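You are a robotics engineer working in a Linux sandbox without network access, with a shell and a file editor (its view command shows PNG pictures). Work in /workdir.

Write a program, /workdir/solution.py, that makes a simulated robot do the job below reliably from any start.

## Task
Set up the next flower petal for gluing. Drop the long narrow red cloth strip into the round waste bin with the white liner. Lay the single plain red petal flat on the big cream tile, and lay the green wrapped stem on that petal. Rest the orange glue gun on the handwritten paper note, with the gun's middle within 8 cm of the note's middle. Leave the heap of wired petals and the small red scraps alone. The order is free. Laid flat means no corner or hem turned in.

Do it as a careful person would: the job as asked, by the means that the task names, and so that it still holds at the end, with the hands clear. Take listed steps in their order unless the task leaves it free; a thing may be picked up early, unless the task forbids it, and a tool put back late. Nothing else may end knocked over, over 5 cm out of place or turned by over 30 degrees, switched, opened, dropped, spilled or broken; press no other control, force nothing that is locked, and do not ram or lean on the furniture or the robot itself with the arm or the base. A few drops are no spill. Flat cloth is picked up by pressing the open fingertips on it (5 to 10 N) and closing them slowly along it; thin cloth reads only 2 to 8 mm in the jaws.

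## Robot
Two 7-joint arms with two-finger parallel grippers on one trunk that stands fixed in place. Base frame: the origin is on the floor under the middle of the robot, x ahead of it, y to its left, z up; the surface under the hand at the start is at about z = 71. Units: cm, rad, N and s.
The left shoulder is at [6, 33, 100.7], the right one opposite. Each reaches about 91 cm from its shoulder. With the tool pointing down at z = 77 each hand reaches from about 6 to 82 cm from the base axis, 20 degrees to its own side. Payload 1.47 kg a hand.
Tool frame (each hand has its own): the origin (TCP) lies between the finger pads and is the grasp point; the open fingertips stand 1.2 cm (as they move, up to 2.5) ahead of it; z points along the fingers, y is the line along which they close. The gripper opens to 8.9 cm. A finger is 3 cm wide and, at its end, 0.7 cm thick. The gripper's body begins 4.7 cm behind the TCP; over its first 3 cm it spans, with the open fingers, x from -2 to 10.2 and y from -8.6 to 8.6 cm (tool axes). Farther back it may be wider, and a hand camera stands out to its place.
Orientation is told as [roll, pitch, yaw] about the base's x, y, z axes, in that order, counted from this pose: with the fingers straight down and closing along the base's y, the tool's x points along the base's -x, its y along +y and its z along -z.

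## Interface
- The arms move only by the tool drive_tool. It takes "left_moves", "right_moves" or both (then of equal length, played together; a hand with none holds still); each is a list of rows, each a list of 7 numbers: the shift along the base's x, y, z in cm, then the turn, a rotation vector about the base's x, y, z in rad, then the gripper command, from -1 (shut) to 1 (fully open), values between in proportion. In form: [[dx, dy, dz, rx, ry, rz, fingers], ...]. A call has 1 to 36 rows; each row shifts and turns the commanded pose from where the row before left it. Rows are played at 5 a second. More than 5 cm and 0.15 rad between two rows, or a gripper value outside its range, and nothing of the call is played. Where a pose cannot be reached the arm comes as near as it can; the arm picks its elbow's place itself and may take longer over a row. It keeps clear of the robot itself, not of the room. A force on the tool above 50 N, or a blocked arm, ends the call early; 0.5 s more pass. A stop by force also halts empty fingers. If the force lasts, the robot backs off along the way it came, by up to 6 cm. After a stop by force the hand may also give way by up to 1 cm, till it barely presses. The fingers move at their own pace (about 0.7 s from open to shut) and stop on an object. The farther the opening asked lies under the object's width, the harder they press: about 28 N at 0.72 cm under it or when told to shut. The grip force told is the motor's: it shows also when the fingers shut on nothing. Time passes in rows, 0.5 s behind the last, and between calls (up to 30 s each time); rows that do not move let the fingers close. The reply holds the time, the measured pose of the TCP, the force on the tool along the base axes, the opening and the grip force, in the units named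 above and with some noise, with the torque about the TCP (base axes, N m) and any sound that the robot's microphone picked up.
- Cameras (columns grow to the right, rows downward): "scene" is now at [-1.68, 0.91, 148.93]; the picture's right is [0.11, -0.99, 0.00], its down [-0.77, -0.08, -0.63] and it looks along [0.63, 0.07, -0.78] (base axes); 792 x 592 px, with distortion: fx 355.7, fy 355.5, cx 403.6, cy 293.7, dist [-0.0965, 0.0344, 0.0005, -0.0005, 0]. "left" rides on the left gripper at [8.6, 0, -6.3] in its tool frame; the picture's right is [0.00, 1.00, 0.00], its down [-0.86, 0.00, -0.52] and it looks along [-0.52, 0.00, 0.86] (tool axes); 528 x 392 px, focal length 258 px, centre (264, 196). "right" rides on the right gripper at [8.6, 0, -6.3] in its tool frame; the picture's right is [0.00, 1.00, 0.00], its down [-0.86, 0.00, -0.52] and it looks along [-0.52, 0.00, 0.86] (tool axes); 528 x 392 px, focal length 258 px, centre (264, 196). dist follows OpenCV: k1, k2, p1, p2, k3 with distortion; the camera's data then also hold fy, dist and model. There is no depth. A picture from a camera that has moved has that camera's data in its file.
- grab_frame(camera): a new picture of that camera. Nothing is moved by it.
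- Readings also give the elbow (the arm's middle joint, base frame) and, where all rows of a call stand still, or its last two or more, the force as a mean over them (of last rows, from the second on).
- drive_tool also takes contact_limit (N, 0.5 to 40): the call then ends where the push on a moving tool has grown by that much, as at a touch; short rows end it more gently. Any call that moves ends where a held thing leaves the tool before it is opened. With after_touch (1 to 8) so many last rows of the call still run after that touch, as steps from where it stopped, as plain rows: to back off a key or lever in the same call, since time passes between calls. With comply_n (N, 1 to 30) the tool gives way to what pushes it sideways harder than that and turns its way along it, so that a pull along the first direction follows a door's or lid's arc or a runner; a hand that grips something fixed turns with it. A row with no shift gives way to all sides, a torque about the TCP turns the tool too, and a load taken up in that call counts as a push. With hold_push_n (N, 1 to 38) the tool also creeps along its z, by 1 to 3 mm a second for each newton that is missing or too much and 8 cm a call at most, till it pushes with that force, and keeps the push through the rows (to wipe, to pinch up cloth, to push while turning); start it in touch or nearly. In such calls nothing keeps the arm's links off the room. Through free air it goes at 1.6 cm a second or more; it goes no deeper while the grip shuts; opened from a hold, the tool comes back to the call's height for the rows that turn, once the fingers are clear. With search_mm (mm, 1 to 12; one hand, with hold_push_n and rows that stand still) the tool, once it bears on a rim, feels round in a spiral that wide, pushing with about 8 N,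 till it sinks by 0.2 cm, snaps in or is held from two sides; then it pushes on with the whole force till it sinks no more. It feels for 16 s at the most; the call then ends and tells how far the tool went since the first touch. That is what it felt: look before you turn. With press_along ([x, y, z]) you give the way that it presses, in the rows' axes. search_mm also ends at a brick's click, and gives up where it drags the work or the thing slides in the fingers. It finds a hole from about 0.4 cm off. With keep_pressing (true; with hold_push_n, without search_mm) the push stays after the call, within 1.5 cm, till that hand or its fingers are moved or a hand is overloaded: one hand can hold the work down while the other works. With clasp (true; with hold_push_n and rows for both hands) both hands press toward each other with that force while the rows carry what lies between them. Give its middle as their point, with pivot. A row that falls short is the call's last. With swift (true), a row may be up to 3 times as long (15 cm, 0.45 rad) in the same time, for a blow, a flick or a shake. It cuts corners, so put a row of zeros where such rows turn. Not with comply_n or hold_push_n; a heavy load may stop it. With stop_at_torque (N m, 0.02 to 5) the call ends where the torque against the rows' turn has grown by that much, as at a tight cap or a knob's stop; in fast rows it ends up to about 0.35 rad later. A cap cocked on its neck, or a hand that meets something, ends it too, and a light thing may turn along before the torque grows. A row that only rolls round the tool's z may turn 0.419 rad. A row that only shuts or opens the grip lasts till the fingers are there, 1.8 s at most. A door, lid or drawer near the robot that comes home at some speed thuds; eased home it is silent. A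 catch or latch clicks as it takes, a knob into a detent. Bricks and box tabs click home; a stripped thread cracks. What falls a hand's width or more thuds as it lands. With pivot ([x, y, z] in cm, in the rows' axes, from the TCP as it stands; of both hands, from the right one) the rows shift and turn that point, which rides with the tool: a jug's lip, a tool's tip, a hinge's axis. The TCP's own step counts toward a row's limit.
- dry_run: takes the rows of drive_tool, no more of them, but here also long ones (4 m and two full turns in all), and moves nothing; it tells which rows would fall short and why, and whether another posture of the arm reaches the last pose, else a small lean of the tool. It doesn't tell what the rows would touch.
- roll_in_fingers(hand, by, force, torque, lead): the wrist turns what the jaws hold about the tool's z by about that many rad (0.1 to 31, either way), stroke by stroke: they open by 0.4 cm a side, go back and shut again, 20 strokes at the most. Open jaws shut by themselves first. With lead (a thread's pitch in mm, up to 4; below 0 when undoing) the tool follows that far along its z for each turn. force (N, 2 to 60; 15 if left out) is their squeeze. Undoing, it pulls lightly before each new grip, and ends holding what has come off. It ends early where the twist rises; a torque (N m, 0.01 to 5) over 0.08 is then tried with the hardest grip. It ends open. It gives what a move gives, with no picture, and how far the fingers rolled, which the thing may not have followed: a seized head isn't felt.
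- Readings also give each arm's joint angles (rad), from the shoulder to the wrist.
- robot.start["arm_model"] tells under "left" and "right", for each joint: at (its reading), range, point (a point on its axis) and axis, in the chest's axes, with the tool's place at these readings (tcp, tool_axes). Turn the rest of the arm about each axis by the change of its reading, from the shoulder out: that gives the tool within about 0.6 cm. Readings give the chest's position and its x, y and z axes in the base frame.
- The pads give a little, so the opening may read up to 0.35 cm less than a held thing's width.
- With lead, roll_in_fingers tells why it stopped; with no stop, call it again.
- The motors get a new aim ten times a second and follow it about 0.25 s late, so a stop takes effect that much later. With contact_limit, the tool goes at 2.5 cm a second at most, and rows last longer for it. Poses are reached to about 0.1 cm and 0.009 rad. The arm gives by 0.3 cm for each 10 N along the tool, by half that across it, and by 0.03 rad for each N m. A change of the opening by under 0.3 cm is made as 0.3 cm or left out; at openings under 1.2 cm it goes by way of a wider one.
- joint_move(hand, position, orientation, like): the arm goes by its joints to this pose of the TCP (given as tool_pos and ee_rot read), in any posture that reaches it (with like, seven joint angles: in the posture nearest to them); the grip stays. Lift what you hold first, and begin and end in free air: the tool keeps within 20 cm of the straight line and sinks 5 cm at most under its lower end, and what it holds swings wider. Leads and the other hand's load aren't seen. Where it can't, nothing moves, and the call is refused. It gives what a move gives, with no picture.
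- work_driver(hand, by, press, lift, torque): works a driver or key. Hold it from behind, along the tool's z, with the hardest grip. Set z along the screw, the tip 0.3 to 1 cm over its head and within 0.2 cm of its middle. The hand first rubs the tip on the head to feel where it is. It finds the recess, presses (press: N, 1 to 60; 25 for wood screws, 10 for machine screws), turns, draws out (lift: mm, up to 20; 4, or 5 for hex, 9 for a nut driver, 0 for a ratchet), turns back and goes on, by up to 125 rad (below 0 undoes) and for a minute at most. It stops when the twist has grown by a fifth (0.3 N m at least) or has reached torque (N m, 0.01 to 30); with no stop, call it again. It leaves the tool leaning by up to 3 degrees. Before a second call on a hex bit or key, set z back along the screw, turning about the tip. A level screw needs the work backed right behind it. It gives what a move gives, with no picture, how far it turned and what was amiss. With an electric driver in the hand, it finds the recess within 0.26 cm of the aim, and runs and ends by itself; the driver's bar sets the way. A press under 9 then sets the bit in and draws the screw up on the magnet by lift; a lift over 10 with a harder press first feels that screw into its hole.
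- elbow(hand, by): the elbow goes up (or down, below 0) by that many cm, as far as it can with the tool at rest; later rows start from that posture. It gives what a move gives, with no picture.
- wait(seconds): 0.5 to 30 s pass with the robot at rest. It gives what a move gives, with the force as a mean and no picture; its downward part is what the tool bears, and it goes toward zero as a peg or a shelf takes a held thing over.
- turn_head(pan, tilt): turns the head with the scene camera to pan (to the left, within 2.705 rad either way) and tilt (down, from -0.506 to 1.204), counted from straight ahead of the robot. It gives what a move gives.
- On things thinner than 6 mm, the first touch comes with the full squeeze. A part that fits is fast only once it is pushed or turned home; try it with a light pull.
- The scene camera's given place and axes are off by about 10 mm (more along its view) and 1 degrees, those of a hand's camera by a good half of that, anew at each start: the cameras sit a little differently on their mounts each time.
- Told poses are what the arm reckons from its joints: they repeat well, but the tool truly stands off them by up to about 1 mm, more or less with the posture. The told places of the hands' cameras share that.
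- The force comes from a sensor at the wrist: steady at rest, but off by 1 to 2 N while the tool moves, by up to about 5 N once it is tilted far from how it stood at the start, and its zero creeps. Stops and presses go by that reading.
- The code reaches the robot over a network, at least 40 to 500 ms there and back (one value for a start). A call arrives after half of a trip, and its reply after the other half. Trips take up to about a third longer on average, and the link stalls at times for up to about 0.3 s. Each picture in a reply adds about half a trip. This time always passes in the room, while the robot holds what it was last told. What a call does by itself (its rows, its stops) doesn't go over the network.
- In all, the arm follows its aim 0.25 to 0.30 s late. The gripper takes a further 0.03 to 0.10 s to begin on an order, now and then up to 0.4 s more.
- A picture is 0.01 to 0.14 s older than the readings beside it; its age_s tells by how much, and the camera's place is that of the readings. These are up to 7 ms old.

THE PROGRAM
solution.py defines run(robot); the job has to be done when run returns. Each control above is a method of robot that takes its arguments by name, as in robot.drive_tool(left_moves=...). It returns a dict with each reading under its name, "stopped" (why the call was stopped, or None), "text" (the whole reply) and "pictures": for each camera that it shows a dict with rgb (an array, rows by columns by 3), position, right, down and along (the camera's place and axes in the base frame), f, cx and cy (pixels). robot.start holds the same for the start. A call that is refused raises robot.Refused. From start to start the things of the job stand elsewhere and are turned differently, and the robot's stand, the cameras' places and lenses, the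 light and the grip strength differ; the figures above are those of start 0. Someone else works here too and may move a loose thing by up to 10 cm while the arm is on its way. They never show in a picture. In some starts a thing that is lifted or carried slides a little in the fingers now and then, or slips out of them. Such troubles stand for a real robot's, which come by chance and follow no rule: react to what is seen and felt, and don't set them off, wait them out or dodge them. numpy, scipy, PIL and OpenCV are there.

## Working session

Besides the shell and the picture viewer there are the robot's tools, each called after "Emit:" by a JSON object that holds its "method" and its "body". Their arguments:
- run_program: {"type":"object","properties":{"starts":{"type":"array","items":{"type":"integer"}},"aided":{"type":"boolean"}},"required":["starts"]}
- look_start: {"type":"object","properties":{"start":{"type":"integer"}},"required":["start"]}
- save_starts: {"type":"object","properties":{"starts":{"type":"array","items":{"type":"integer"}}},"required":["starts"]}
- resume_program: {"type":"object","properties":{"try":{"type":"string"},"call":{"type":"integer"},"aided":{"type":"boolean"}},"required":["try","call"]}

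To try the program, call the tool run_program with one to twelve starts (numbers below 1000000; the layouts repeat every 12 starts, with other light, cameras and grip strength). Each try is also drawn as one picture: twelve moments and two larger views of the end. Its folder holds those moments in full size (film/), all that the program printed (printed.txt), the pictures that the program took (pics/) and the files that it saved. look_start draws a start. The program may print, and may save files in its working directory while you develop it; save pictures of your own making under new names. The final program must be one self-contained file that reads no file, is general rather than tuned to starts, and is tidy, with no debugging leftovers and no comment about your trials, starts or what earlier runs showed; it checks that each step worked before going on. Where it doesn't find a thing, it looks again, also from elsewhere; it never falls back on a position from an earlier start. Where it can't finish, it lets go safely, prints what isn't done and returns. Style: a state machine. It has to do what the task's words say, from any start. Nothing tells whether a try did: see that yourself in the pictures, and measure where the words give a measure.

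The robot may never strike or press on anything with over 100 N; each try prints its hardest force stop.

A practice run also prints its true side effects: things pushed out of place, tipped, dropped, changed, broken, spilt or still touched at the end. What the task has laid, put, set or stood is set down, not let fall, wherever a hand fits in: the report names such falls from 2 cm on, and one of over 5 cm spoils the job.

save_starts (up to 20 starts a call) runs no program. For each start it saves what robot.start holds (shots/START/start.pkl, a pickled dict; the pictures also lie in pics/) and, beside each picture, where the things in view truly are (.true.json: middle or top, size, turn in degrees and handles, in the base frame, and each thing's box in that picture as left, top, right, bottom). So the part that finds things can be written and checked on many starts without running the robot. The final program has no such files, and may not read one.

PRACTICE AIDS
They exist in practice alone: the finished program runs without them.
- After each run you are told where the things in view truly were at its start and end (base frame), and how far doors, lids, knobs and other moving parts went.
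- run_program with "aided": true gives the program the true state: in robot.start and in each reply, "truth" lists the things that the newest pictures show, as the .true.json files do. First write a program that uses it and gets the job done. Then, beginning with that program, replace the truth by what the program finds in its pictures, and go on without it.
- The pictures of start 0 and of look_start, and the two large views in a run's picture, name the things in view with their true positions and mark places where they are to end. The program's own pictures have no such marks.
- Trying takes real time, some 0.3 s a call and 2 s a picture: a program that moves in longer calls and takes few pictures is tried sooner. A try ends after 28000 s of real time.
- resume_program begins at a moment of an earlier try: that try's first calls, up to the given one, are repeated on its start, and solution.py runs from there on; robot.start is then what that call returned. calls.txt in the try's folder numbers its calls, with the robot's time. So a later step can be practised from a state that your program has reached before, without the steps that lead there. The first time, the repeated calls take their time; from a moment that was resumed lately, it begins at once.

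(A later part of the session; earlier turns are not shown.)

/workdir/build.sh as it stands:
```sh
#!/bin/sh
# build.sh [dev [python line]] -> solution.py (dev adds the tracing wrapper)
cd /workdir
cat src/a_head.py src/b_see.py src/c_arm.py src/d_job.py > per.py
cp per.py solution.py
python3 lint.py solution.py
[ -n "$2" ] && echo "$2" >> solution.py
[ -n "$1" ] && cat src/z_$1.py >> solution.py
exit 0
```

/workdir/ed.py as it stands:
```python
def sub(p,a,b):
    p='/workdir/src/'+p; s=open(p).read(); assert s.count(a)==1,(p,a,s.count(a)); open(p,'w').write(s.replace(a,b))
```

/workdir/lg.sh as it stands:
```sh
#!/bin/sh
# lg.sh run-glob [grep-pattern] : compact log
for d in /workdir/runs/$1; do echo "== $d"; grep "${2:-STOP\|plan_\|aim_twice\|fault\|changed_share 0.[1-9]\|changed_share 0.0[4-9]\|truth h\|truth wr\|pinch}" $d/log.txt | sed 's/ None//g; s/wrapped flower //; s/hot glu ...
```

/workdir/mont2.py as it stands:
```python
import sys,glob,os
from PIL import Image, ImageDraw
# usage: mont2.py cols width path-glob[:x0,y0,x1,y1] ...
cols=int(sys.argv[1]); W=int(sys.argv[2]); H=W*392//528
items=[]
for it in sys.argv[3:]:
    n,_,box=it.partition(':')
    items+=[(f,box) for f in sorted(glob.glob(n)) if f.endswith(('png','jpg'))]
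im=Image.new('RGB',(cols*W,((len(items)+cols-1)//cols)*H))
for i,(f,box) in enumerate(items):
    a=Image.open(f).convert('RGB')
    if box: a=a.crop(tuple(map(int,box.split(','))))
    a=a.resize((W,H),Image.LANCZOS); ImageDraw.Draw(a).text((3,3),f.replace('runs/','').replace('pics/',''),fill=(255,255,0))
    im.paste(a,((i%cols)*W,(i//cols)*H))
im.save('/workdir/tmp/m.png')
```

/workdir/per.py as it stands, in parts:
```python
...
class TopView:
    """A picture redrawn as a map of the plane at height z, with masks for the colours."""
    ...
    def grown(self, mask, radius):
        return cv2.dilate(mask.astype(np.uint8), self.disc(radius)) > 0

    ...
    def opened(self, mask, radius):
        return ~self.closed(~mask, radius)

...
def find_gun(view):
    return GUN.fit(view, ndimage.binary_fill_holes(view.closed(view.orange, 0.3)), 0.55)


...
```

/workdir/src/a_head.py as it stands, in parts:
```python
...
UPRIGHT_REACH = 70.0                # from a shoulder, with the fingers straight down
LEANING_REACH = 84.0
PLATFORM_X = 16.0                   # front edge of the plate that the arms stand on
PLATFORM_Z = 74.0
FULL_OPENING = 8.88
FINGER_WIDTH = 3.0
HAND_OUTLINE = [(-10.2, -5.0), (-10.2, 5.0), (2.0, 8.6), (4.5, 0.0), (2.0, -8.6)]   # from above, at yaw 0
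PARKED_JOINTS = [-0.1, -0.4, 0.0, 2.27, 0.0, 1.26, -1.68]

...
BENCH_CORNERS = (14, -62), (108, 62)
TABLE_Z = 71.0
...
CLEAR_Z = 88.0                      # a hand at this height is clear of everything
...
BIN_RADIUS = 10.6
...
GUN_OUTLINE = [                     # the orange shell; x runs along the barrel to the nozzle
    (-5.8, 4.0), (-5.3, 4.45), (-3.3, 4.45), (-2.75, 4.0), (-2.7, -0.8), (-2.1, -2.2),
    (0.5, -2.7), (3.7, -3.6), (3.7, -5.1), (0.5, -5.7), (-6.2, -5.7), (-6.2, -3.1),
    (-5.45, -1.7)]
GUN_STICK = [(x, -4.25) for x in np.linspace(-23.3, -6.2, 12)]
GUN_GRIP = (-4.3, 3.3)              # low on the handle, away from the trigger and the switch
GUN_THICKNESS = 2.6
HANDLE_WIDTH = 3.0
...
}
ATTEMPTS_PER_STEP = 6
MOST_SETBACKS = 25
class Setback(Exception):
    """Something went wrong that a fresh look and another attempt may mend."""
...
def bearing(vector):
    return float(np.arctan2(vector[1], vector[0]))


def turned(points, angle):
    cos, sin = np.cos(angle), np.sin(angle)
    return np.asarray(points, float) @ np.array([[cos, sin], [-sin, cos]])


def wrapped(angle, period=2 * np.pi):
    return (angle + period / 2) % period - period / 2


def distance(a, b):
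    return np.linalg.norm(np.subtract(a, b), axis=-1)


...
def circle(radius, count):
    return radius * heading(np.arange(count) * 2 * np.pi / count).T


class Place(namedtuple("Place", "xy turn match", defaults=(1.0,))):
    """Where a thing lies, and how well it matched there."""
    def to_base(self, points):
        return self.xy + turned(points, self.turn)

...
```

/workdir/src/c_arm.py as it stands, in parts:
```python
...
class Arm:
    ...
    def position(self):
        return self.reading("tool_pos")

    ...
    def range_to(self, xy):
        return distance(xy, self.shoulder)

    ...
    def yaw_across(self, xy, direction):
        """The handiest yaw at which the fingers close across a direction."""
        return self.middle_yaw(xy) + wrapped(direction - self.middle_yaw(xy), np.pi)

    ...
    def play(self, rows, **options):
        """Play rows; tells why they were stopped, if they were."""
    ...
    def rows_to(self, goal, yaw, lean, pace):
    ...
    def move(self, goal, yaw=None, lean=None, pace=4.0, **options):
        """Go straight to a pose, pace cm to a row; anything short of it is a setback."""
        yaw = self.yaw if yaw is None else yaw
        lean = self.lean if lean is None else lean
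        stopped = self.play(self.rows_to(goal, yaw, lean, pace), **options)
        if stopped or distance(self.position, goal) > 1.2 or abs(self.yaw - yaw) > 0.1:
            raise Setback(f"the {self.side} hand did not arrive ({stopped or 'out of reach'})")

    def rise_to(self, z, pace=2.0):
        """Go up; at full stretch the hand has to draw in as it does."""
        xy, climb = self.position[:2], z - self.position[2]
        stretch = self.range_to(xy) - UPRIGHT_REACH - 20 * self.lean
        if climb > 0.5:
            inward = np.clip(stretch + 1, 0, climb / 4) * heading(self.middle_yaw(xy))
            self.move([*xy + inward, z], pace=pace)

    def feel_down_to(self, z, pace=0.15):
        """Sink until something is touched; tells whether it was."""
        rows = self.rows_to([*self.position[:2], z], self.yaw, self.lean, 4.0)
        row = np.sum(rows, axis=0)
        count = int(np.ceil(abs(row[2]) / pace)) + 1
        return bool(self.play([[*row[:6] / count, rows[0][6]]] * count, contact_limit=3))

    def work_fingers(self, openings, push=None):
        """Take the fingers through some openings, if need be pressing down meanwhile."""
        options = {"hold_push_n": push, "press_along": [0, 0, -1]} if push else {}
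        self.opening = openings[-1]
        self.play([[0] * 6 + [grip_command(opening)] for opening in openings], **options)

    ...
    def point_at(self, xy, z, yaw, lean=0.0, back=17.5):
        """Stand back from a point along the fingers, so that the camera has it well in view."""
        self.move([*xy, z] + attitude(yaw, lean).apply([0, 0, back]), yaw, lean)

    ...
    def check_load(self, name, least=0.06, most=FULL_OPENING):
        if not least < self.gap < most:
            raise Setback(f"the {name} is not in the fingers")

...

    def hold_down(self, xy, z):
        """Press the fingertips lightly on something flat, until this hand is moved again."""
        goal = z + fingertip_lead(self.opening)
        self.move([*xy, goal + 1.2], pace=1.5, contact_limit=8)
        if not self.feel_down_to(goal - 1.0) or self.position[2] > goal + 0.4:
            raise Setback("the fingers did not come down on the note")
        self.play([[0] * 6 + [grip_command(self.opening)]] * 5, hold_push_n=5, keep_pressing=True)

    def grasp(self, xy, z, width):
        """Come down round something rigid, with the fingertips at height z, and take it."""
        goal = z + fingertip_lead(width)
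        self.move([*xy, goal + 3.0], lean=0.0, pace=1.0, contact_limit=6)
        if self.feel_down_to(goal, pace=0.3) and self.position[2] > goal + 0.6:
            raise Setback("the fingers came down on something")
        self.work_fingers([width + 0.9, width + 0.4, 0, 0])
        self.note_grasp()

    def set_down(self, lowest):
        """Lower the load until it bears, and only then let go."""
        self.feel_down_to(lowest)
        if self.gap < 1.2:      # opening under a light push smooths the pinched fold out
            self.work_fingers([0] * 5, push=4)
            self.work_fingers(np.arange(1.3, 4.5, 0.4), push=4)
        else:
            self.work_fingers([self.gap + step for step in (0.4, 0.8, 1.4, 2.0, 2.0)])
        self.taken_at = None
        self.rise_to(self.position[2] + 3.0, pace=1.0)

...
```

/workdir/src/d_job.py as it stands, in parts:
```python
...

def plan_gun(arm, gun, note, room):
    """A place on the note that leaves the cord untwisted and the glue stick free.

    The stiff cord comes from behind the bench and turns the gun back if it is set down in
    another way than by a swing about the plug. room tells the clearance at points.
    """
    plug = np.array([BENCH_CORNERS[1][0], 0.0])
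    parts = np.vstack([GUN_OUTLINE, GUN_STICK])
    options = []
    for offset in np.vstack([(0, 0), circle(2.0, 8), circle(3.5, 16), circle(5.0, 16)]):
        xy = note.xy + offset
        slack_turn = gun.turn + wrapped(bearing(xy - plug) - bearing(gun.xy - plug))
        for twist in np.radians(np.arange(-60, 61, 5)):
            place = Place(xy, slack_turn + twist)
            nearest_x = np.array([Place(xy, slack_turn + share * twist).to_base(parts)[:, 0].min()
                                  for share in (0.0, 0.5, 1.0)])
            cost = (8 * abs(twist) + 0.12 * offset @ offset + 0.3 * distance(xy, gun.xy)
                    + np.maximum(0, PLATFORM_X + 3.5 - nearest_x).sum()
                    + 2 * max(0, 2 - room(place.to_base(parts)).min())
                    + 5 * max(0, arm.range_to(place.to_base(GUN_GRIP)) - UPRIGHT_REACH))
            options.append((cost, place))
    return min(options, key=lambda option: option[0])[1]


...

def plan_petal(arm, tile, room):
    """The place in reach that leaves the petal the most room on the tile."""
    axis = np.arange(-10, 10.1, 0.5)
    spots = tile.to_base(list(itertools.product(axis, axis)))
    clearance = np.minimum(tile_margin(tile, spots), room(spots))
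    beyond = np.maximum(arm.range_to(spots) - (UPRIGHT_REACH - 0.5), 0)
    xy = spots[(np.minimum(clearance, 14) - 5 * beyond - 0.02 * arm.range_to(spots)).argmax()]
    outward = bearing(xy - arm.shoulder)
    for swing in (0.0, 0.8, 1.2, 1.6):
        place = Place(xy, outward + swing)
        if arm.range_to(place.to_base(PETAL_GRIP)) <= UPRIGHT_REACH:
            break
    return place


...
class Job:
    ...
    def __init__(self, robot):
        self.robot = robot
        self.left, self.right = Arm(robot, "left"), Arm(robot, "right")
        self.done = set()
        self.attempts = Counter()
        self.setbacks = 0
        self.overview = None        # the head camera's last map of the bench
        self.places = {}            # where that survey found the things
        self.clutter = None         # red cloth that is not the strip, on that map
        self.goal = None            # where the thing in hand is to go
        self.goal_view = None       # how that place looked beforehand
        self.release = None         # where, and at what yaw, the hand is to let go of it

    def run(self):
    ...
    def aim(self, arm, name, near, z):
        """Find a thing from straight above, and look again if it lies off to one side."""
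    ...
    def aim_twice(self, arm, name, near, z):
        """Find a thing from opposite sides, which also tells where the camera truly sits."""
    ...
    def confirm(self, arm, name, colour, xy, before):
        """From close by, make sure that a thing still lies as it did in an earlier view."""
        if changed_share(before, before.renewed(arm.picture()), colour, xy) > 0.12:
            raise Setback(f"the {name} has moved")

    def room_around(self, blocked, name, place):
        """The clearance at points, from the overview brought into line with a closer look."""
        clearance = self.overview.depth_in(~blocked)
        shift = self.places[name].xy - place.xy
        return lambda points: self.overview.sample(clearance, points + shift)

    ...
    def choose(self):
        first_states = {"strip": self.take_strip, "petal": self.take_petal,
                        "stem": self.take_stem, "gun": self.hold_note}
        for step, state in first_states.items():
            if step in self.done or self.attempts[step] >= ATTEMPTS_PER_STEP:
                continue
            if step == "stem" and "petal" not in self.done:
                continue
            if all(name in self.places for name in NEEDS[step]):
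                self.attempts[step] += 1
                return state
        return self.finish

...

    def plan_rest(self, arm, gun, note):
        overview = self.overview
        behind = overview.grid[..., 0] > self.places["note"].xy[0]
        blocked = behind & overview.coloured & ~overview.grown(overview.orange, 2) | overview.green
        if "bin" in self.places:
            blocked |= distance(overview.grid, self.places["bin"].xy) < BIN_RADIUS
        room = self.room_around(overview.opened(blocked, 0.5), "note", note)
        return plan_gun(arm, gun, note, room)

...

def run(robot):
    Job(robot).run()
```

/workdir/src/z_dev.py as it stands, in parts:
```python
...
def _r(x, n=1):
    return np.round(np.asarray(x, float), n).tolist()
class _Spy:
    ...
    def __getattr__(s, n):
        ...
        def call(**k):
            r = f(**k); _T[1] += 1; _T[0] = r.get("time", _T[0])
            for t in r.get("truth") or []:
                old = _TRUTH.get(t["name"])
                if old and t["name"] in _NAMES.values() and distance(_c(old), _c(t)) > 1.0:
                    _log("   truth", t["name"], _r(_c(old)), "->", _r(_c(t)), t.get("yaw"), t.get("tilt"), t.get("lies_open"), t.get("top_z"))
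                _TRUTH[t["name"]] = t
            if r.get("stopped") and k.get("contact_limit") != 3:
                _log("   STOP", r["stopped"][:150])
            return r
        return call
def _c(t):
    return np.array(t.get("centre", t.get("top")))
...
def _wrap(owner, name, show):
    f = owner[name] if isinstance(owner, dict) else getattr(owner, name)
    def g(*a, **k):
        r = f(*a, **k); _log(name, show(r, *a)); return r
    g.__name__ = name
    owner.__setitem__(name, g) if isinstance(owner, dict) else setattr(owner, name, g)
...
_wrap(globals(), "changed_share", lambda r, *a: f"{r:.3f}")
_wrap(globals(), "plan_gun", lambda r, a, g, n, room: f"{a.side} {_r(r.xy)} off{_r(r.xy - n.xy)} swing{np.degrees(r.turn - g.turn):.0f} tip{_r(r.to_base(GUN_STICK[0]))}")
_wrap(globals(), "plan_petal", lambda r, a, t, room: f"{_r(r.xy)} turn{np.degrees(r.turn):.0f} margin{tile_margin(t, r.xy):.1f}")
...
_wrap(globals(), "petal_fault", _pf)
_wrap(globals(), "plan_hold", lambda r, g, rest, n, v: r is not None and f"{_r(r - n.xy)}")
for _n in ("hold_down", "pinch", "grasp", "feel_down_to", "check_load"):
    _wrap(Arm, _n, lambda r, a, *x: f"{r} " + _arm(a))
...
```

```bash
cd /workdir && cat > tmp/e.py <<'EOF'
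import sys; sys.path.insert(0,'/workdir')
from ed import sub
def cut(p,a,b,new=''):
    p='/workdir/src/'+p; s=open(p).read(); i=s.index(a); j=s.index(b,i); open(p,'w').write(s[:i]+new+s[j:])
cut('a_head.py','HAND_OUTLINE','PARKED_JOINTS')
sub('a_head.py','LEANING_REACH = 84.0\n','LEANING_REACH = 84.0\nNEAREST_REACH = 24.0\n')
cut('c_arm.py','    def hold_down','    def grasp(')
sub('c_arm.py','''    def set_down(self, lowest):''','''    def slide(self, xy, yaw):
        """Press the load lightly on what it rests on, and take that along."""
        self.work_fingers([self.opening] * 5, push=4)
        rows = self.rows_to([*xy, self.position[2]], yaw, 0.0, 0.6)
        if self.play(rows, hold_push_n=4) or distance(self.position[:2], xy) > 1.2:
            raise Setback(f"the {self.side} hand could not slide its load")

    def set_down(self, lowest):''')
cut('d_job.py','def plan_gun(','def plan_petal(','''def has_strayed(note, home, most_shift=3.0, most_turn=0.3):
    return (distance(note.xy, home.xy) > most_shift
            or abs(wrapped(note.turn - home.turn, np.pi)) > most_turn)


def carried_along(thing, support, goal):
    """Where a thing comes to lie when the sheet under it is slid to a goal."""
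    turn = wrapped(goal.turn - support.turn, np.pi)
    return Place(goal.xy + turned(thing.xy - support.xy, turn), thing.turn + turn)


def slack_turn(gun, xy):
    """The gun's turn at another place that leaves its cord untwisted.

    The stiff cord comes from behind the bench and turns the gun back if it is set down in
    another way than by a swing about the plug.
    """
    plug = np.array([BENCH_CORNERS[1][0], 0.0])
    return gun.turn + wrapped(bearing(xy - plug) - bearing(gun.xy - plug))


def awkwardness(arm, gun, rest, room):
    """What speaks against a place for the gun: twist, tight room and the arm's reach."""
    twist = rest.turn - slack_turn(gun, rest.xy)
    parts = np.vstack([GUN_OUTLINE, GUN_STICK])
    nearest_x = np.array([Place(rest.xy, rest.turn - share * twist).to_base(parts)[:, 0].min()
                          for share in (0.0, 0.5, 1.0)])
    stretch = arm.range_to(rest.to_base(GUN_GRIP))
    return (8 * abs(twist) + np.maximum(0, PLATFORM_X + 3.5 - nearest_x).sum()
            + 2 * max(0, 2 - room(rest.to_base(parts)).min())
            + 5 * max(0, NEAREST_REACH - stretch, stretch - UPRIGHT_REACH))


def plan_gun(arm, gun, note, home, room):
    """A place for the gun on the note that is also good once a strayed note is home again."""
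    options = []
    for offset in np.vstack([(0, 0), circle(2.0, 8), circle(3.5, 16), circle(5.0, 16)]):
        xy = note.xy + offset
        for twist in np.radians(np.arange(-60, 61, 5)):
            rest = Place(xy, slack_turn(gun, xy) + twist)
            cost = 0.12 * offset @ offset + 0.3 * distance(xy, gun.xy)
            cost += awkwardness(arm, gun, rest, room)
            if has_strayed(note, home):
                cost += 0.5 * awkwardness(arm, gun, carried_along(rest, note, home), room)
            options.append((cost, rest))
    return min(options, key=lambda option: option[0])[1]


def plan_slide(arm, gun, note, home, room):
    """Where to slide the gun, so that the note under it comes home or nearly."""
    options = []
    for offset in np.vstack([(0, 0), circle(1.0, 8), circle(2.0, 12)]):
        for turn in np.linspace(-0.15, 0.15, 7):
            rest = carried_along(gun, note, Place(home.xy + offset, home.turn + turn))
            cost = 0.6 * offset @ offset + 60 * turn ** 2 + awkwardness(arm, gun, rest, room)
            options.append((cost, rest))
    return min(options, key=lambda option: option[0])[1]


''')
cut('d_job.py','    def plan_rest(','\ndef run(robot)','''    def room_for_gun(self, note):
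        overview = self.overview
        behind = overview.grid[..., 0] > self.places["note"].xy[0]
        blocked = behind & overview.coloured & ~overview.grown(overview.orange, 2) | overview.green
        if "bin" in self.places:
            blocked |= distance(overview.grid, self.places["bin"].xy) < BIN_RADIUS
        return self.room_around(overview.opened(blocked, 0.5), "note", note)

    def take_gun(self):
        arm, middle_z = self.right, TABLE_Z + GUN_THICKNESS / 2
        arm.opening = HANDLE_WIDTH + 2.6
        note, _ = self.aim(arm, "note", self.places["note"].xy, TABLE_Z)
        gun, view = self.aim_twice(arm, "gun", self.places["gun"].xy, middle_z)
        home = self.note_home or note
        sliding = has_strayed(note, home) and distance(gun.xy, note.xy) < 6.0
        plan = plan_slide if sliding else plan_gun
        rest = plan(arm, gun, note, home, self.room_for_gun(note))
        grip, swing = gun.to_base(GUN_GRIP), wrapped(rest.turn - gun.turn)
        halfway = (grip + rest.to_base(GUN_GRIP)) / 2
        yaw = arm.yaw_across(halfway, gun.turn + np.pi / 2 + swing / 2) - swing / 2
        self.goal = home if sliding else note
        self.release = Place(rest.to_base(GUN_GRIP), yaw + swing)
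        arm.point_at(grip, middle_z, yaw, back=15.0)
        arm.point_at(grip, middle_z, yaw, back=6.5)
        self.confirm(arm, "gun", "orange", grip, view)
        arm.grasp(grip, TABLE_Z + 0.65, HANDLE_WIDTH)
        arm.check_load("gun", HANDLE_WIDTH - 0.6, HANDLE_WIDTH + 0.6)
        self.note_home = home
        return self.slide_note_home if sliding else self.rest_gun

    def rest_gun(self):
        """Carry the gun low, so that its cord does not sweep the bench."""
        arm = self.right
        z = arm.position[2]
        arm.rise_to(z + 3.3, pace=0.8)
        arm.check_load("gun")
        arm.move([*self.release.xy, z + 3.3], self.release.turn, 0.0, pace=1.5, contact_limit=12)
        arm.check_load("gun")
        arm.set_down(z - 0.6)
        arm.rise_to(CLEAR_Z)
        return self.check_gun

    def slide_note_home(self):
        """The cord may drag the note away; it comes back with the gun that rests on it."""
        arm = self.right
        arm.taken_at = None
        try:
            arm.slide(self.release.xy, self.release.turn)
        finally:
            arm.let_go()
        arm.rise_to(CLEAR_Z)
        return self.check_gun

    def check_gun(self):
        arm = self.right
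        self.robot.wait(seconds=2.0)            # the cord may still pull it round
        note, view = self.aim(arm, "note", self.goal.xy, TABLE_Z)
        gun = find_gun(TopView(view.picture, view.low, view.high, TABLE_Z + GUN_THICKNESS / 2, 8))
        if gun is None or distance(gun.xy, note.xy) > 6.5:
            raise Setback("the gun is not near the note's middle")
        if gun.to_base(GUN_STICK)[:, 0].min() < PLATFORM_X + 0.8:
            raise Setback("the glue stick is too near the robot")
        if has_strayed(note, self.note_home, 3.5, 0.35):
            raise Setback("the note has been dragged out of place")
        self.done.add("gun")
        return self.survey

''')
sub('d_job.py','"gun": self.hold_note}','"gun": self.take_gun}')
sub('d_job.py','''        self.goal = None ''','''        self.note_home = None       # where the note lay before the gun was first moved
        self.goal = None ''')
sub('c_arm.py','''        self.feel_down_to(lowest)
        if self.gap < 1.2:''','''        self.feel_down_to(lowest)
        self.let_go()

    def let_go(self):
        if self.gap < 1.2:''')
sub('a_head.py','ATTEMPTS_PER_STEP = 6','ATTEMPTS_PER_STEP = 8')
sub('z_dev.py','''_wrap(globals(), "plan_hold", lambda r, g, rest, n, v: r is not None and f"{_r(r - n.xy)}")\nfor _n in ("hold_down", "pinch",''','for _n in ("slide", "pinch",')
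sub('z_dev.py','''_wrap(globals(), "plan_gun", lambda r, a, g, n, room: f"{a.side} ''','''for _n in ("plan_gun", "plan_slide"): _wrap(globals(), _n, lambda r, a, g, n, h, room: f"stray{_r(n.xy - h.xy)} {np.degrees(wrapped(n.turn - h.turn, np.pi)):.0f} ''')
sub('z_dev.py','''t.get("yaw"), t.get("tilt")''','''t.get("yaw") if "yaw" in t else _ct(t), t.get("tilt")''')
sub('z_dev.py','''def _c(t):''','''def _ct(t):
    c = np.array(t["own_corners"]); return round(np.degrees(bearing(c[3] + c[2] - c[0] - c[1])))
def _c(t):''')
EOF
python3 tmp/e.py; ./build.sh dev '_SKIP=("strip","petal","stem")'; python3 -c "import solution"; rm -f log.txt
```

```text
unused local contour in __init__
unused globals []
unused methods []
long lines [312]
```

Emit:
{"method": "run_program", "body": {"starts": [9,2,11], "aided": true}}

```text
start 9: the program ran to its end; ended at 285 s after 133 calls; force stops 0; side effects: none; picture: runs/016_start9/film.png
truly, at the start (base frame, cm): cloth strip middle [69.1, 18.2, 72.9], its own corners [[77.2, 21.2, 72.9], [60.6, 16.8, 72.8], [61.0, 15.4, 72.7], [77.6, 19.7, 72.8]], 100% lying open; waste bin middle [61.2, -24.2, 61.8], turned -90.0 degrees; plain petal middle [30.9, 35.0, 71.2], its own corners [[24.2, 39.7, 71.0], [21.7, 32.0, 71.0], [35.8, 28.3, 71.0], [38.0, 39.8, 71.0]], 100% lying open; work tile top [73.8, 27.0, 72.7], turned -90.0 degrees; wrapped flower stem middle [23.4, 13.8, 72.0], turned 76.0 degrees; hot glue gun middle [44.7, 8.1, 72.4], turned 13.0 degrees; handwritten note middle [31.0, -25.0, 71.0], its own corners [[22.5, -15.5, 71.0], [24.4, -34.5, 71.0], [39.7, -35.6, 71.0], [37.7, -14.5, 71.0]], 100% lying open; stem wire middle [60.3, 48.2, 72.1], turned -4.0 degrees; stem wire middle [61.1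, 47.9, 72.1], turned -4.0 degrees; stem wire middle [60.3, 48.8, 72.1], turned -5.0 degrees; stem wire middle [60.0, 49.1, 72.1], turned -5.0 degrees; stem wire middle [61.1, 48.5, 72.1], turned -4.0 degrees; stem wire middle [60.6, 49.4, 72.1], turned -6.0 degrees; stem wire middle [60.6, 49.7, 72.1], turned -6.0 degrees; stem wire middle [60.0, 50.0, 72.1], turned -6.0 degrees; stem wire middle [59.0, 50.6, 72.1], turned -7.0 degrees
truly, at the end (base frame, cm): cloth strip middle [69.1, 18.2, 72.9], its own corners [[77.2, 21.2, 72.9], [60.6, 16.8, 72.8], [61.0, 15.4, 72.7], [77.6, 19.7, 72.8]], 100% lying open; waste bin middle [61.2, -24.2, 61.8], turned -90.0 degrees; plain petal middle [30.9, 35.0, 71.2], its own corners [[24.2, 39.7, 71.0], [21.7, 32.0, 71.0], [35.8, 28.3, 71.0], [38.0, 39.8, 71.0]], 100% lying open; work tile top [73.8, 27.0, 72.7], turned -90.0 degrees; wrapped flower stem middle [23.4, 13.8, 72.0], turned 76.0 degrees; hot glue gun middle [29.4, -21.6, 72.3], turned 129.0 degrees; handwritten note middle [31.6, -26.2, 71.0], its own corners [[26.3, -14.5, 71.0], [22.6, -33.3, 71.0], [36.8, -38.8, 71.0], [41.1, -18.1, 71.0]], 100% lying open; glue stick in the gun middle [41.7, -29.6, 72.4], slid to 0.0 (shut 0.0, open 9.0); glue gun switch middle [31.2, -25.6, 73.7], turned to 12.0 degrees (shut -12.0, open 12.0); glue gun trigger middle [31.2, -21.8, 72.4], turned to -0.0 degrees (shut 0.0, open 22.0); stem wire middle [60.3, 48.2, 72.1], turned -4.0 degrees; stem wire middle [60.0, 49.1, 72.1], turned -5.0 degrees; stem wire middle [60.3, 48.8, 72.1], turned -5.0 degrees; stem wire middle [59.0, 50.6, 72.1], turned -7.0 degrees; stem wire middle [58.9, 50.9, 72.1], turned -7.0 degrees; stem wire middle [61.1, 47.9, 72.1], turned -4.0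 degrees
truly, parts that move: glue gun switch turns from -12 (shut) to 12 (open) degrees: 12 at the start, 12 to 12 on the way, 12 at the end; glue gun trigger turns from 0 (shut) to 22 (open) degrees: -0 at the start, -0 to -0 on the way, -0 at the end; glue stick in the gun slides from 0 (shut) to 90 (open) mm: -0 at the start, -0 to -0 on the way, 0 at the end
Setback in check_gun: the note is not where it was
Setback in check_gun: the note has been dragged out of place
Setback in check_gun: the note has been dragged out of place
Setback in check_gun: the note has been dragged out of place
NOT DONE: drop the strip into the bin
NOT DONE: lay the petal flat on the tile
NOT DONE: lay the stem on the petal
Done: rest the glue gun on the note

start 2: the program ran to its end; ended at 447 s after 221 calls; force stops 0; side effects: note was pushed out of place; picture: runs/016_start2/film.png
truly, at the start (base frame, cm): cloth strip middle [74.1, 18.2, 72.9], its own corners [[82.2, 21.2, 72.9], [65.6, 16.8, 72.8], [66.0, 15.4, 72.7], [82.6, 19.7, 72.8]], 100% lying open; waste bin middle [66.2, -24.2, 61.8], turned -90.0 degrees; plain petal middle [35.9, 35.0, 71.2], its own corners [[29.2, 39.7, 71.0], [26.7, 32.0, 71.0], [40.8, 28.3, 71.0], [43.0, 39.8, 71.0]], 100% lying open; work tile top [78.8, 27.0, 72.7], turned -90.0 degrees; wrapped flower stem middle [35.0, 19.0, 72.0], turned 0.0 degrees; hot glue gun middle [45.5, 4.6, 72.3], turned 71.0 degrees; handwritten note middle [36.0, -25.0, 71.0], its own corners [[27.5, -15.5, 71.0], [29.5, -34.5, 71.0], [44.7, -35.6, 71.0], [42.7, -14.5, 71.0]], 100% lying open; glue gun switch middle [43.0, 0.9, 73.7], turned to 12.0 degrees (shut -12.0, open 12.0); glue stick in the gun middle [45.0, -10.1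, 72.3], slid to 0.0 (shut 0.0, open 9.0); glue gun trigger middle [46.2, 3.0, 72.3], turned to -0.0 degrees (shut 0.0, open 22.0); glue gun cord middle [61.0, -6.2, 72.8]; cloth offcut middle [67.2, -4.2, 72.1], its own corners [[66.1, -5.8, 72.0], [68.4, -4.2, 72.1], [68.3, -2.7, 72.0], [66.0, -4.3, 72.0]], 100% lying open; cloth offcut middle [67.5, -2.1, 72.1], its own corners [[66.0, -2.9, 72.0], [68.8, -2.5, 72.1], [68.9, -1.2, 72.0], [66.1, -1.7, 72.0]], 100% lying open; cloth offcut middle [67.9, -10.9, 72.1], its own corners [[66.1, -11.7, 72.0], [69.6, -11.2, 72.0], [69.7, -10.1, 72.0], [66.2, -10.5, 72.0]], 100% lying open; cloth offcut middle [69.3, -5.1, 72.1], its own corners [[68.1, -5.4, 72.1], [70.6, -6.5, 72.2], [70.5, -4.9, 72.2], [68.0, -3.7, 72.0]], 100% lying open; cloth offcut middle [69.3, -7.4, 72.1], its own corners [[68.6, -8.3, 72.0], [70.9, -7.5, 72.1], [70.0, -6.5, 72.1], [67.8, -7.4, 72.0]], 100% lying open
truly, at the end (base frame, cm): cloth strip middle [74.1, 18.2, 72.9], its own corners [[82.2, 21.2, 72.9], [65.6, 16.8, 72.8], [66.0, 15.4, 72.7], [82.6, 19.7, 72.8]], 100% lying open; waste bin middle [66.2, -24.2, 61.8], turned -90.0 degrees; plain petal middle [35.9, 35.0, 71.2], its own corners [[29.2, 39.7, 71.0], [26.7, 32.0, 71.0], [40.8, 28.3, 71.0], [43.0, 39.8, 71.0]], 100% lying open; work tile top [78.8, 27.0, 72.7], turned -90.0 degrees; wrapped flower stem middle [35.0, 19.0, 72.0], turned 0.0 degrees; hot glue gun middle [42.2, -33.6, 72.1], turned 73.0 degrees; handwritten note middle [43.1, -35.1, 71.0], its own corners [[30.4, -33.2, 71.0], [44.1, -46.6, 71.0], [56.5, -37.7, 71.0], [41.5, -22.8, 71.0]], 100% lying open; glue gun switch middle [39.7, -37.1, 74.0], turned to 12.0 degrees (shut -12.0, open 12.0); glue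 gun trigger middle [42.9, -35.1, 72.4], turned to -0.0 degrees (shut 0.0, open 22.0); glue stick in the gun middle [42.3, -48.1, 74.4], slid to 0.0 (shut 0.0, open 9.0); stem wire middle [64.0, 50.6, 72.1], turned -7.0 degrees; stem wire middle [65.3, 48.2, 72.1], turned -4.0 degrees; stem wire middle [63.9, 50.9, 72.1], turned -7.0 degrees; stem wire middle [65.0, 49.1, 72.1], turned -5.0 degrees; stem wire middle [65.3, 48.8, 72.1], turned -5.0 degrees; stem wire middle [64.2, 51.2, 72.1], turned -7.0 degrees
truly, parts that move: glue gun switch turns from -12 (shut) to 12 (open) degrees: 12 at the start, 12 to 12 on the way, 12 at the end; glue stick in the gun slides from 0 (shut) to 90 (open) mm: 0 at the start, 0 to 0 on the way, 0 at the end; glue gun trigger turns from 0 (shut) to 22 (open) degrees: -0 at the start, -0 to -0 on the way, -0 at the end
Setback in check_gun: the gun is not near the note's middle
Setback in check_gun: the note has been dragged out of place
Setback in check_gun: the gun is not near the note's middle
Setback in check_gun: the note has been dragged out of place
Setback in check_gun: the note has been dragged out of place
Setback in check_gun: the gun is not near the note's middle
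Setback in check_gun: the gun is not near the note's middle
Setback in check_gun: the note has been dragged out of place
NOT DONE: drop the strip into the bin
NOT DONE: lay the petal flat on the tile
NOT DONE: lay the stem on the petal
NOT DONE: rest the glue gun on the note

start 11: the program ran to its end; ended at 182 s after 81 calls; force stops 0; side effects: none; picture: runs/016_start11/film.png
truly, at the start (base frame, cm): cloth strip middle [74.1, 18.2, 72.9], its own corners [[82.2, 21.2, 72.9], [65.6, 16.8, 72.8], [66.0, 15.4, 72.7], [82.6, 19.7, 72.8]], 100% lying open; waste bin middle [66.2, -24.2, 61.8], turned -90.0 degrees; plain petal middle [35.9, 35.0, 71.2], its own corners [[29.2, 39.7, 71.0], [26.7, 32.0, 71.0], [40.8, 28.3, 71.0], [43.0, 39.8, 71.0]], 100% lying open; work tile top [78.8, 27.0, 72.7], turned -90.0 degrees; wrapped flower stem middle [35.4, 21.7, 72.0], turned 18.0 degrees; hot glue gun middle [30.5, 9.6, 72.3], turned 92.0 degrees; handwritten note middle [36.0, -25.0, 71.0], its own corners [[27.4, -15.4, 71.0], [29.4, -34.5, 71.0], [44.7, -35.5, 71.0], [42.7, -14.5, 71.0]], 100% lying open; glue stick in the gun middle [35.5, -4.2, 72.3], slid to 0.0 (shut 0.0, open 9.0); glue gun cord middle [58.8, -3.4, 72.7]; glue gun switch middle [29.5, 5.3, 73.7], turned to 12.0 degrees (shut -12.0, open 12.0); glue gun trigger middle [31.8, 8.4, 72.3], turned to -0.0 degrees (shut 0.0, open 22.0); cloth offcut middle [67.2, -4.2, 72.1], its own corners [[66.1, -5.8, 72.0], [68.4, -4.2, 72.1], [68.3, -2.7, 72.0], [66.0, -4.3, 72.0]], 100% lying open; cloth offcut middle [67.9, -10.9, 72.1], its own corners [[66.1, -11.7, 72.0], [69.6, -11.2, 72.0], [69.7, -10.1, 72.0], [66.2, -10.5, 72.0]], 100% lying open; cloth offcut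 middle [67.5, -2.1, 72.1], its own corners [[66.0, -2.9, 72.0], [68.8, -2.5, 72.1], [68.9, -1.2, 72.0], [66.1, -1.7, 72.0]], 100% lying open; cloth offcut middle [69.3, -7.4, 72.1], its own corners [[68.6, -8.3, 72.0], [70.9, -7.5, 72.1], [70.0, -6.5, 72.1], [67.8, -7.4, 72.0]], 100% lying open; cloth offcut middle [69.3, -5.1, 72.1], its own corners [[68.1, -5.4, 72.1], [70.6, -6.5, 72.2], [70.5, -4.9, 72.2], [68.0, -3.7, 72.0]], 100% lying open
truly, at the end (base frame, cm): cloth strip middle [74.1, 18.2, 72.9], its own corners [[82.2, 21.2, 72.9], [65.6, 16.8, 72.8], [66.0, 15.4, 72.7], [82.6, 19.7, 72.8]], 100% lying open; waste bin middle [66.2, -24.2, 61.8], turned -90.0 degrees; plain petal middle [35.9, 35.0, 71.2], its own corners [[29.2, 39.7, 71.0], [26.7, 32.0, 71.0], [40.8, 28.3, 71.0], [43.0, 39.8, 71.0]], 100% lying open; work tile top [78.8, 27.0, 72.7], turned -90.0 degrees; wrapped flower stem middle [35.4, 21.7, 72.0], turned 18.0 degrees; hot glue gun middle [32.3, -23.3, 72.3], turned 122.0 degrees; handwritten note middle [36.0, -25.2, 71.0], its own corners [[29.3, -14.3, 71.0], [27.9, -33.4, 71.0], [42.7, -37.2, 71.0], [44.5, -16.1, 71.0]], 100% lying open; glue stick in the gun middle [43.3, -32.9, 72.4], slid to 0.0 (shut 0.0, open 9.0); glue gun switch middle [33.5, -27.6, 73.7], turned to 12.0 degrees (shut -12.0, open 12.0); glue gun trigger middle [34.0, -23.8, 72.4], turned to -0.0 degrees (shut 0.0, open 22.0); stem wire middle [64.0, 50.6, 72.1], turned -7.0 degrees; stem wire middle [65.3, 48.2, 72.1], turned -4.0 degrees; stem wire middle [63.9, 50.9, 72.1], turned -7.0 degrees; stem wire middle [65.0, 49.1, 72.1], turned -5.0 degrees; stem wire middle [65.3, 48.8, 72.1], turned -5.0 degrees; stem wire middle [64.2, 51.2, 72.1],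 turned -7.0 degrees
truly, parts that move: glue stick in the gun slides from 0 (shut) to 90 (open) mm: 0 at the start, 0 to 0 on the way, 0 at the end; glue gun switch turns from -12 (shut) to 12 (open) degrees: 12 at the start, 12 to 12 on the way, 12 at the end; glue gun trigger turns from 0 (shut) to 22 (open) degrees: -0 at the start, -0 to -0 on the way, -0 at the end
Setback in check_gun: the note is not where it was
Setback in check_gun: the note has been dragged out of place
NOT DONE: drop the strip into the bin
NOT DONE: lay the petal flat on the tile
NOT DONE: lay the stem on the petal
Done: rest the glue gun on the note
```

```bash
cd /workdir && ./lg.sh '016*' 'STOP\|plan_\|truth h\|slide' | awk '!/75\.[4-9]\]/' | sed 's/ 1.0 71.0//; s/gap.*F/F/' | cut -c1-110
```

```text
== /workdir/runs/016_start11
11 plan_gun stray[0.0,0.0] 0 [34.5,-23.1] off[-1.4,1.4] swing24 tip[48.9,-41.9]
19  T note [36.0,-25.0,71.0] -> [43.5,-33.4,71.0] -31
20  T note [43.5,-33.4,71.0] -> [44.5,-33.7,71.0] -29
38 plan_gun stray[8.8,-9.3] -30 [42.3,-31.3] off[-2.5,2.5] swing-22 tip[49.1,-54.0]
64 plan_slide stray[9.4,-9.6] -27 [32.0,-23.4] off[-13.3,10.7] swing24 tip[48.0,-40.9]
72  T gun [42.1,-31.5,72.2] -> [32.3,-23.3,72.2] 121.0 5
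72  T note [45.3,-34.1,71.0] -> [36.1,-25.2,71.0] -11
72 slide right p[31.8,-28.7,74.1] yaw-2.59 lean0.00 F[0.6,-1.2,5.5]
== /workdir/runs/016_start2
11 plan_gun stray[0.0,0.0] 0 [35.9,-23.0] off[0.0,2.0] swing22 tip[41.5,-46.0]
19  T note [36.0,-25.0,71.0] -> [44.4,-33.6,71.0] 28
40 plan_gun stray[8.5,-8.5] 28 [41.9,-31.0] off[-2.5,2.5] swing3 tip[48.5,-53.8]
66 plan_slide stray[8.4,-8.5] 28 [34.9,-21.8] off[-9.5,11.7] swing-25 tip[31.1,-45.2]
74  T gun [42.2,-31.0,72.3] -> [36.3,-23.6,72.3] 71.0 0
74  T note [44.2,-33.5,71.0] -> [41.1,-32.0,71.0] 23
75  T gun [36.3,-23.6,72.3] -> [35.0,-22.1,72.3] 67.0 0
75 slide right p[30.2,-24.8,74.0] yaw-3.49 lean-0.00 F[0.3,0.0,5.3]
93 plan_gun stray[4.4,-6.6] 22 [39.0,-30.2] off[-1.4,1.4] swing7 tip[37.3,-53.8]
101  T note [40.3,-31.5,71.0] -> [43.2,-34.8,71.0] 37
121 plan_gun stray[7.2,-9.6] 38 [41.7,-33.2] off[-1.4,1.4] swing3 tip[41.2,-56.9]
147 plan_slide stray[7.2,-9.7] 38 [35.5,-22.6] off[-7.6,12.0] swing-35 tip[22.5,-42.4]
155  T gun [41.5,-33.0,72.3] -> [37.0,-25.2,72.3] 52.0 0
155  T note [43.1,-34.7,71.0] -> [39.5,-32.4,71.0] 29
156  T gun [37.0,-25.2,72.3] -> [35.5,-22.9,72.3] 43.0 0
156  T note [39.5,-32.4,71.0] -> [38.1,-31.4,71.0] 26
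156 slide right p[30.0,-23.4,74.0] yaw-3.91 lean0.00 F[-0.1,-1.4,3.7]
174 plan_gun stray[2.2,-6.3] 26 [38.1,-29.4] off[0.0,2.0] swing15 tip[30.5,-51.8]
182  T note [38.1,-31.3,71.0] -> [42.3,-35.9,71.0] 43
202 plan_gun stray[6.2,-10.8] 44 [42.2,-33.8] off[0.0,2.0] swing9 tip[39.1,-57.2]
210  T note [42.2,-35.8,71.0] -> [43.1,-35.1,71.0] 40
== /workdir/runs/016_start9
11 plan_gun stray[0.0,0.0] 0 [35.0,-23.4] off[4.6,1.9] swing25 tip[19.3,-41.2]
19  T note [31.0,-25.0,71.0] -> [38.3,-41.0,71.0] -18
20  T note [38.3,-41.0,71.0] -> [38.0,-42.7,71.0] -19
40 plan_gun stray[7.7,-17.7] -20 [41.6,-43.0] off[3.5,0.0] swing15 tip[31.6,-64.5]
50  T gun [41.5,-42.9,74.9] -> [40.0,-41.4,72.7] 61.0 4
65 plan_slide stray[7.1,-17.5] -22 [33.3,-23.5] off[-4.1,19.3] swing19 tip[34.1,-47.1]
73  T gun [39.9,-41.5,72.7] -> [35.7,-29.5,72.8] 74.0 2
73  T note [37.2,-42.6,71.0] -> [33.6,-31.6,71.0] -23
74  T gun [35.7,-29.5,72.8] -> [33.4,-23.4,72.8] 80.0 0
74  T note [33.6,-31.6,71.0] -> [32.0,-26.6,71.0] -35
74 slide right p[29.4,-27.2,74.1] yaw-3.29 lean0.01 F[0.3,-3.1,5.5]
90 plan_slide stray[1.8,-1.3] -35 [31.0,-22.1] off[-1.2,4.5] swing32 tip[43.5,-42.2]
98  T gun [33.4,-23.6,73.0] -> [31.0,-22.2,73.1] 109.0 4
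99 slide right p[29.5,-27.4,74.1] yaw-2.78 lean0.00 F[-2.1,-1.3,6.2]
100  T gun [30.9,-22.2,73.1] -> [31.2,-21.7,72.2] 100.0 7
115 plan_slide stray[1.7,-1.4] -35 [29.0,-21.8] off[-3.1,4.9] swing32 tip[48.0,-36.0]
123  T gun [31.2,-21.8,72.2] -> [29.2,-21.7,72.1] 130.0 6
124 slide right p[29.8,-27.2,74.0] yaw-2.39 lean-0.00 F[-1.7,-1.1,8.4]
```

```bash
cd /workdir
grep -n "sight note\|survey" runs/016_start2/log.txt | head -12 | cut -c1-100; ls runs/016_start2/pics | grep png | head -22 | tr '\n' ' '
```

```text
1:[  4   9.5] survey [] bin:0.85 note:0.82 gun:0.76 tile:0.96 petal:0.86 stem:0.80 strip:1.00
2:[  6  16.0] sight note=[35.9, -25.0] 94 m0.88 err[-0.1, -0.0]
19:[ 28  68.0] sight note=[44.2, -33.1] 123 m0.83 err[-0.2, 0.5]
20:[ 30  70.4] sight note=[44.5, -33.6] 122 m0.85 err[0.1, 0.0]
21:[ 33  75.9] survey [] bin:0.85 note:0.80 gun:0.85 tile:0.96 petal:0.86 stem:0.81 strip:1.00
22:[ 35  82.7] sight note=[44.4, -33.5] 122 m0.85 err[0.0, 0.1]
37:[ 56 126.1] sight note=[44.4, -33.5] 123 m0.88 err[-0.0, 0.1]
38:[ 59 130.4] survey [] bin:0.85 note:0.77 gun:0.82 tile:0.96 petal:0.86 stem:0.79 strip:1.00
39:[ 61 136.8] sight note=[44.3, -33.5] 122 m0.88 err[-0.1, 0.1]
52:[ 81 176.0] sight note=[40.4, -31.6] 116 m0.76 err[-0.1, 0.1]
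53:[ 83 177.4] sight note=[40.4, -31.7] 115 m0.83 err[-0.1, -0.0]
54:[ 86 181.7] survey [] bin:0.85 note:0.75 gun:0.88 tile:0.95 petal:0.86 stem:0.80 strip:1.00
000_left.png 000_right.png 000_scene.png 005_scene.png 008_right.png 011_right.png 015_right.png 018_right.png 038_right.png 040_right.png 044_scene.png 047_right.png 049_right.png 053_right.png 057_right.png 074_right.png 077_scene.png 079_right.png 082_right.png 085_right.png 089_right.png 103_right.png 
```

```bash
cd /workdir && python3 mont2.py 3 440 runs/016_start2/pics/008_right.png runs/016_start2/pics/040_right.png runs/016_start2/pics/079_right.png $(ls runs/016_start11/pics/*right.png | sed -n '2p;7p;12p')
```

```text
(no output)
```

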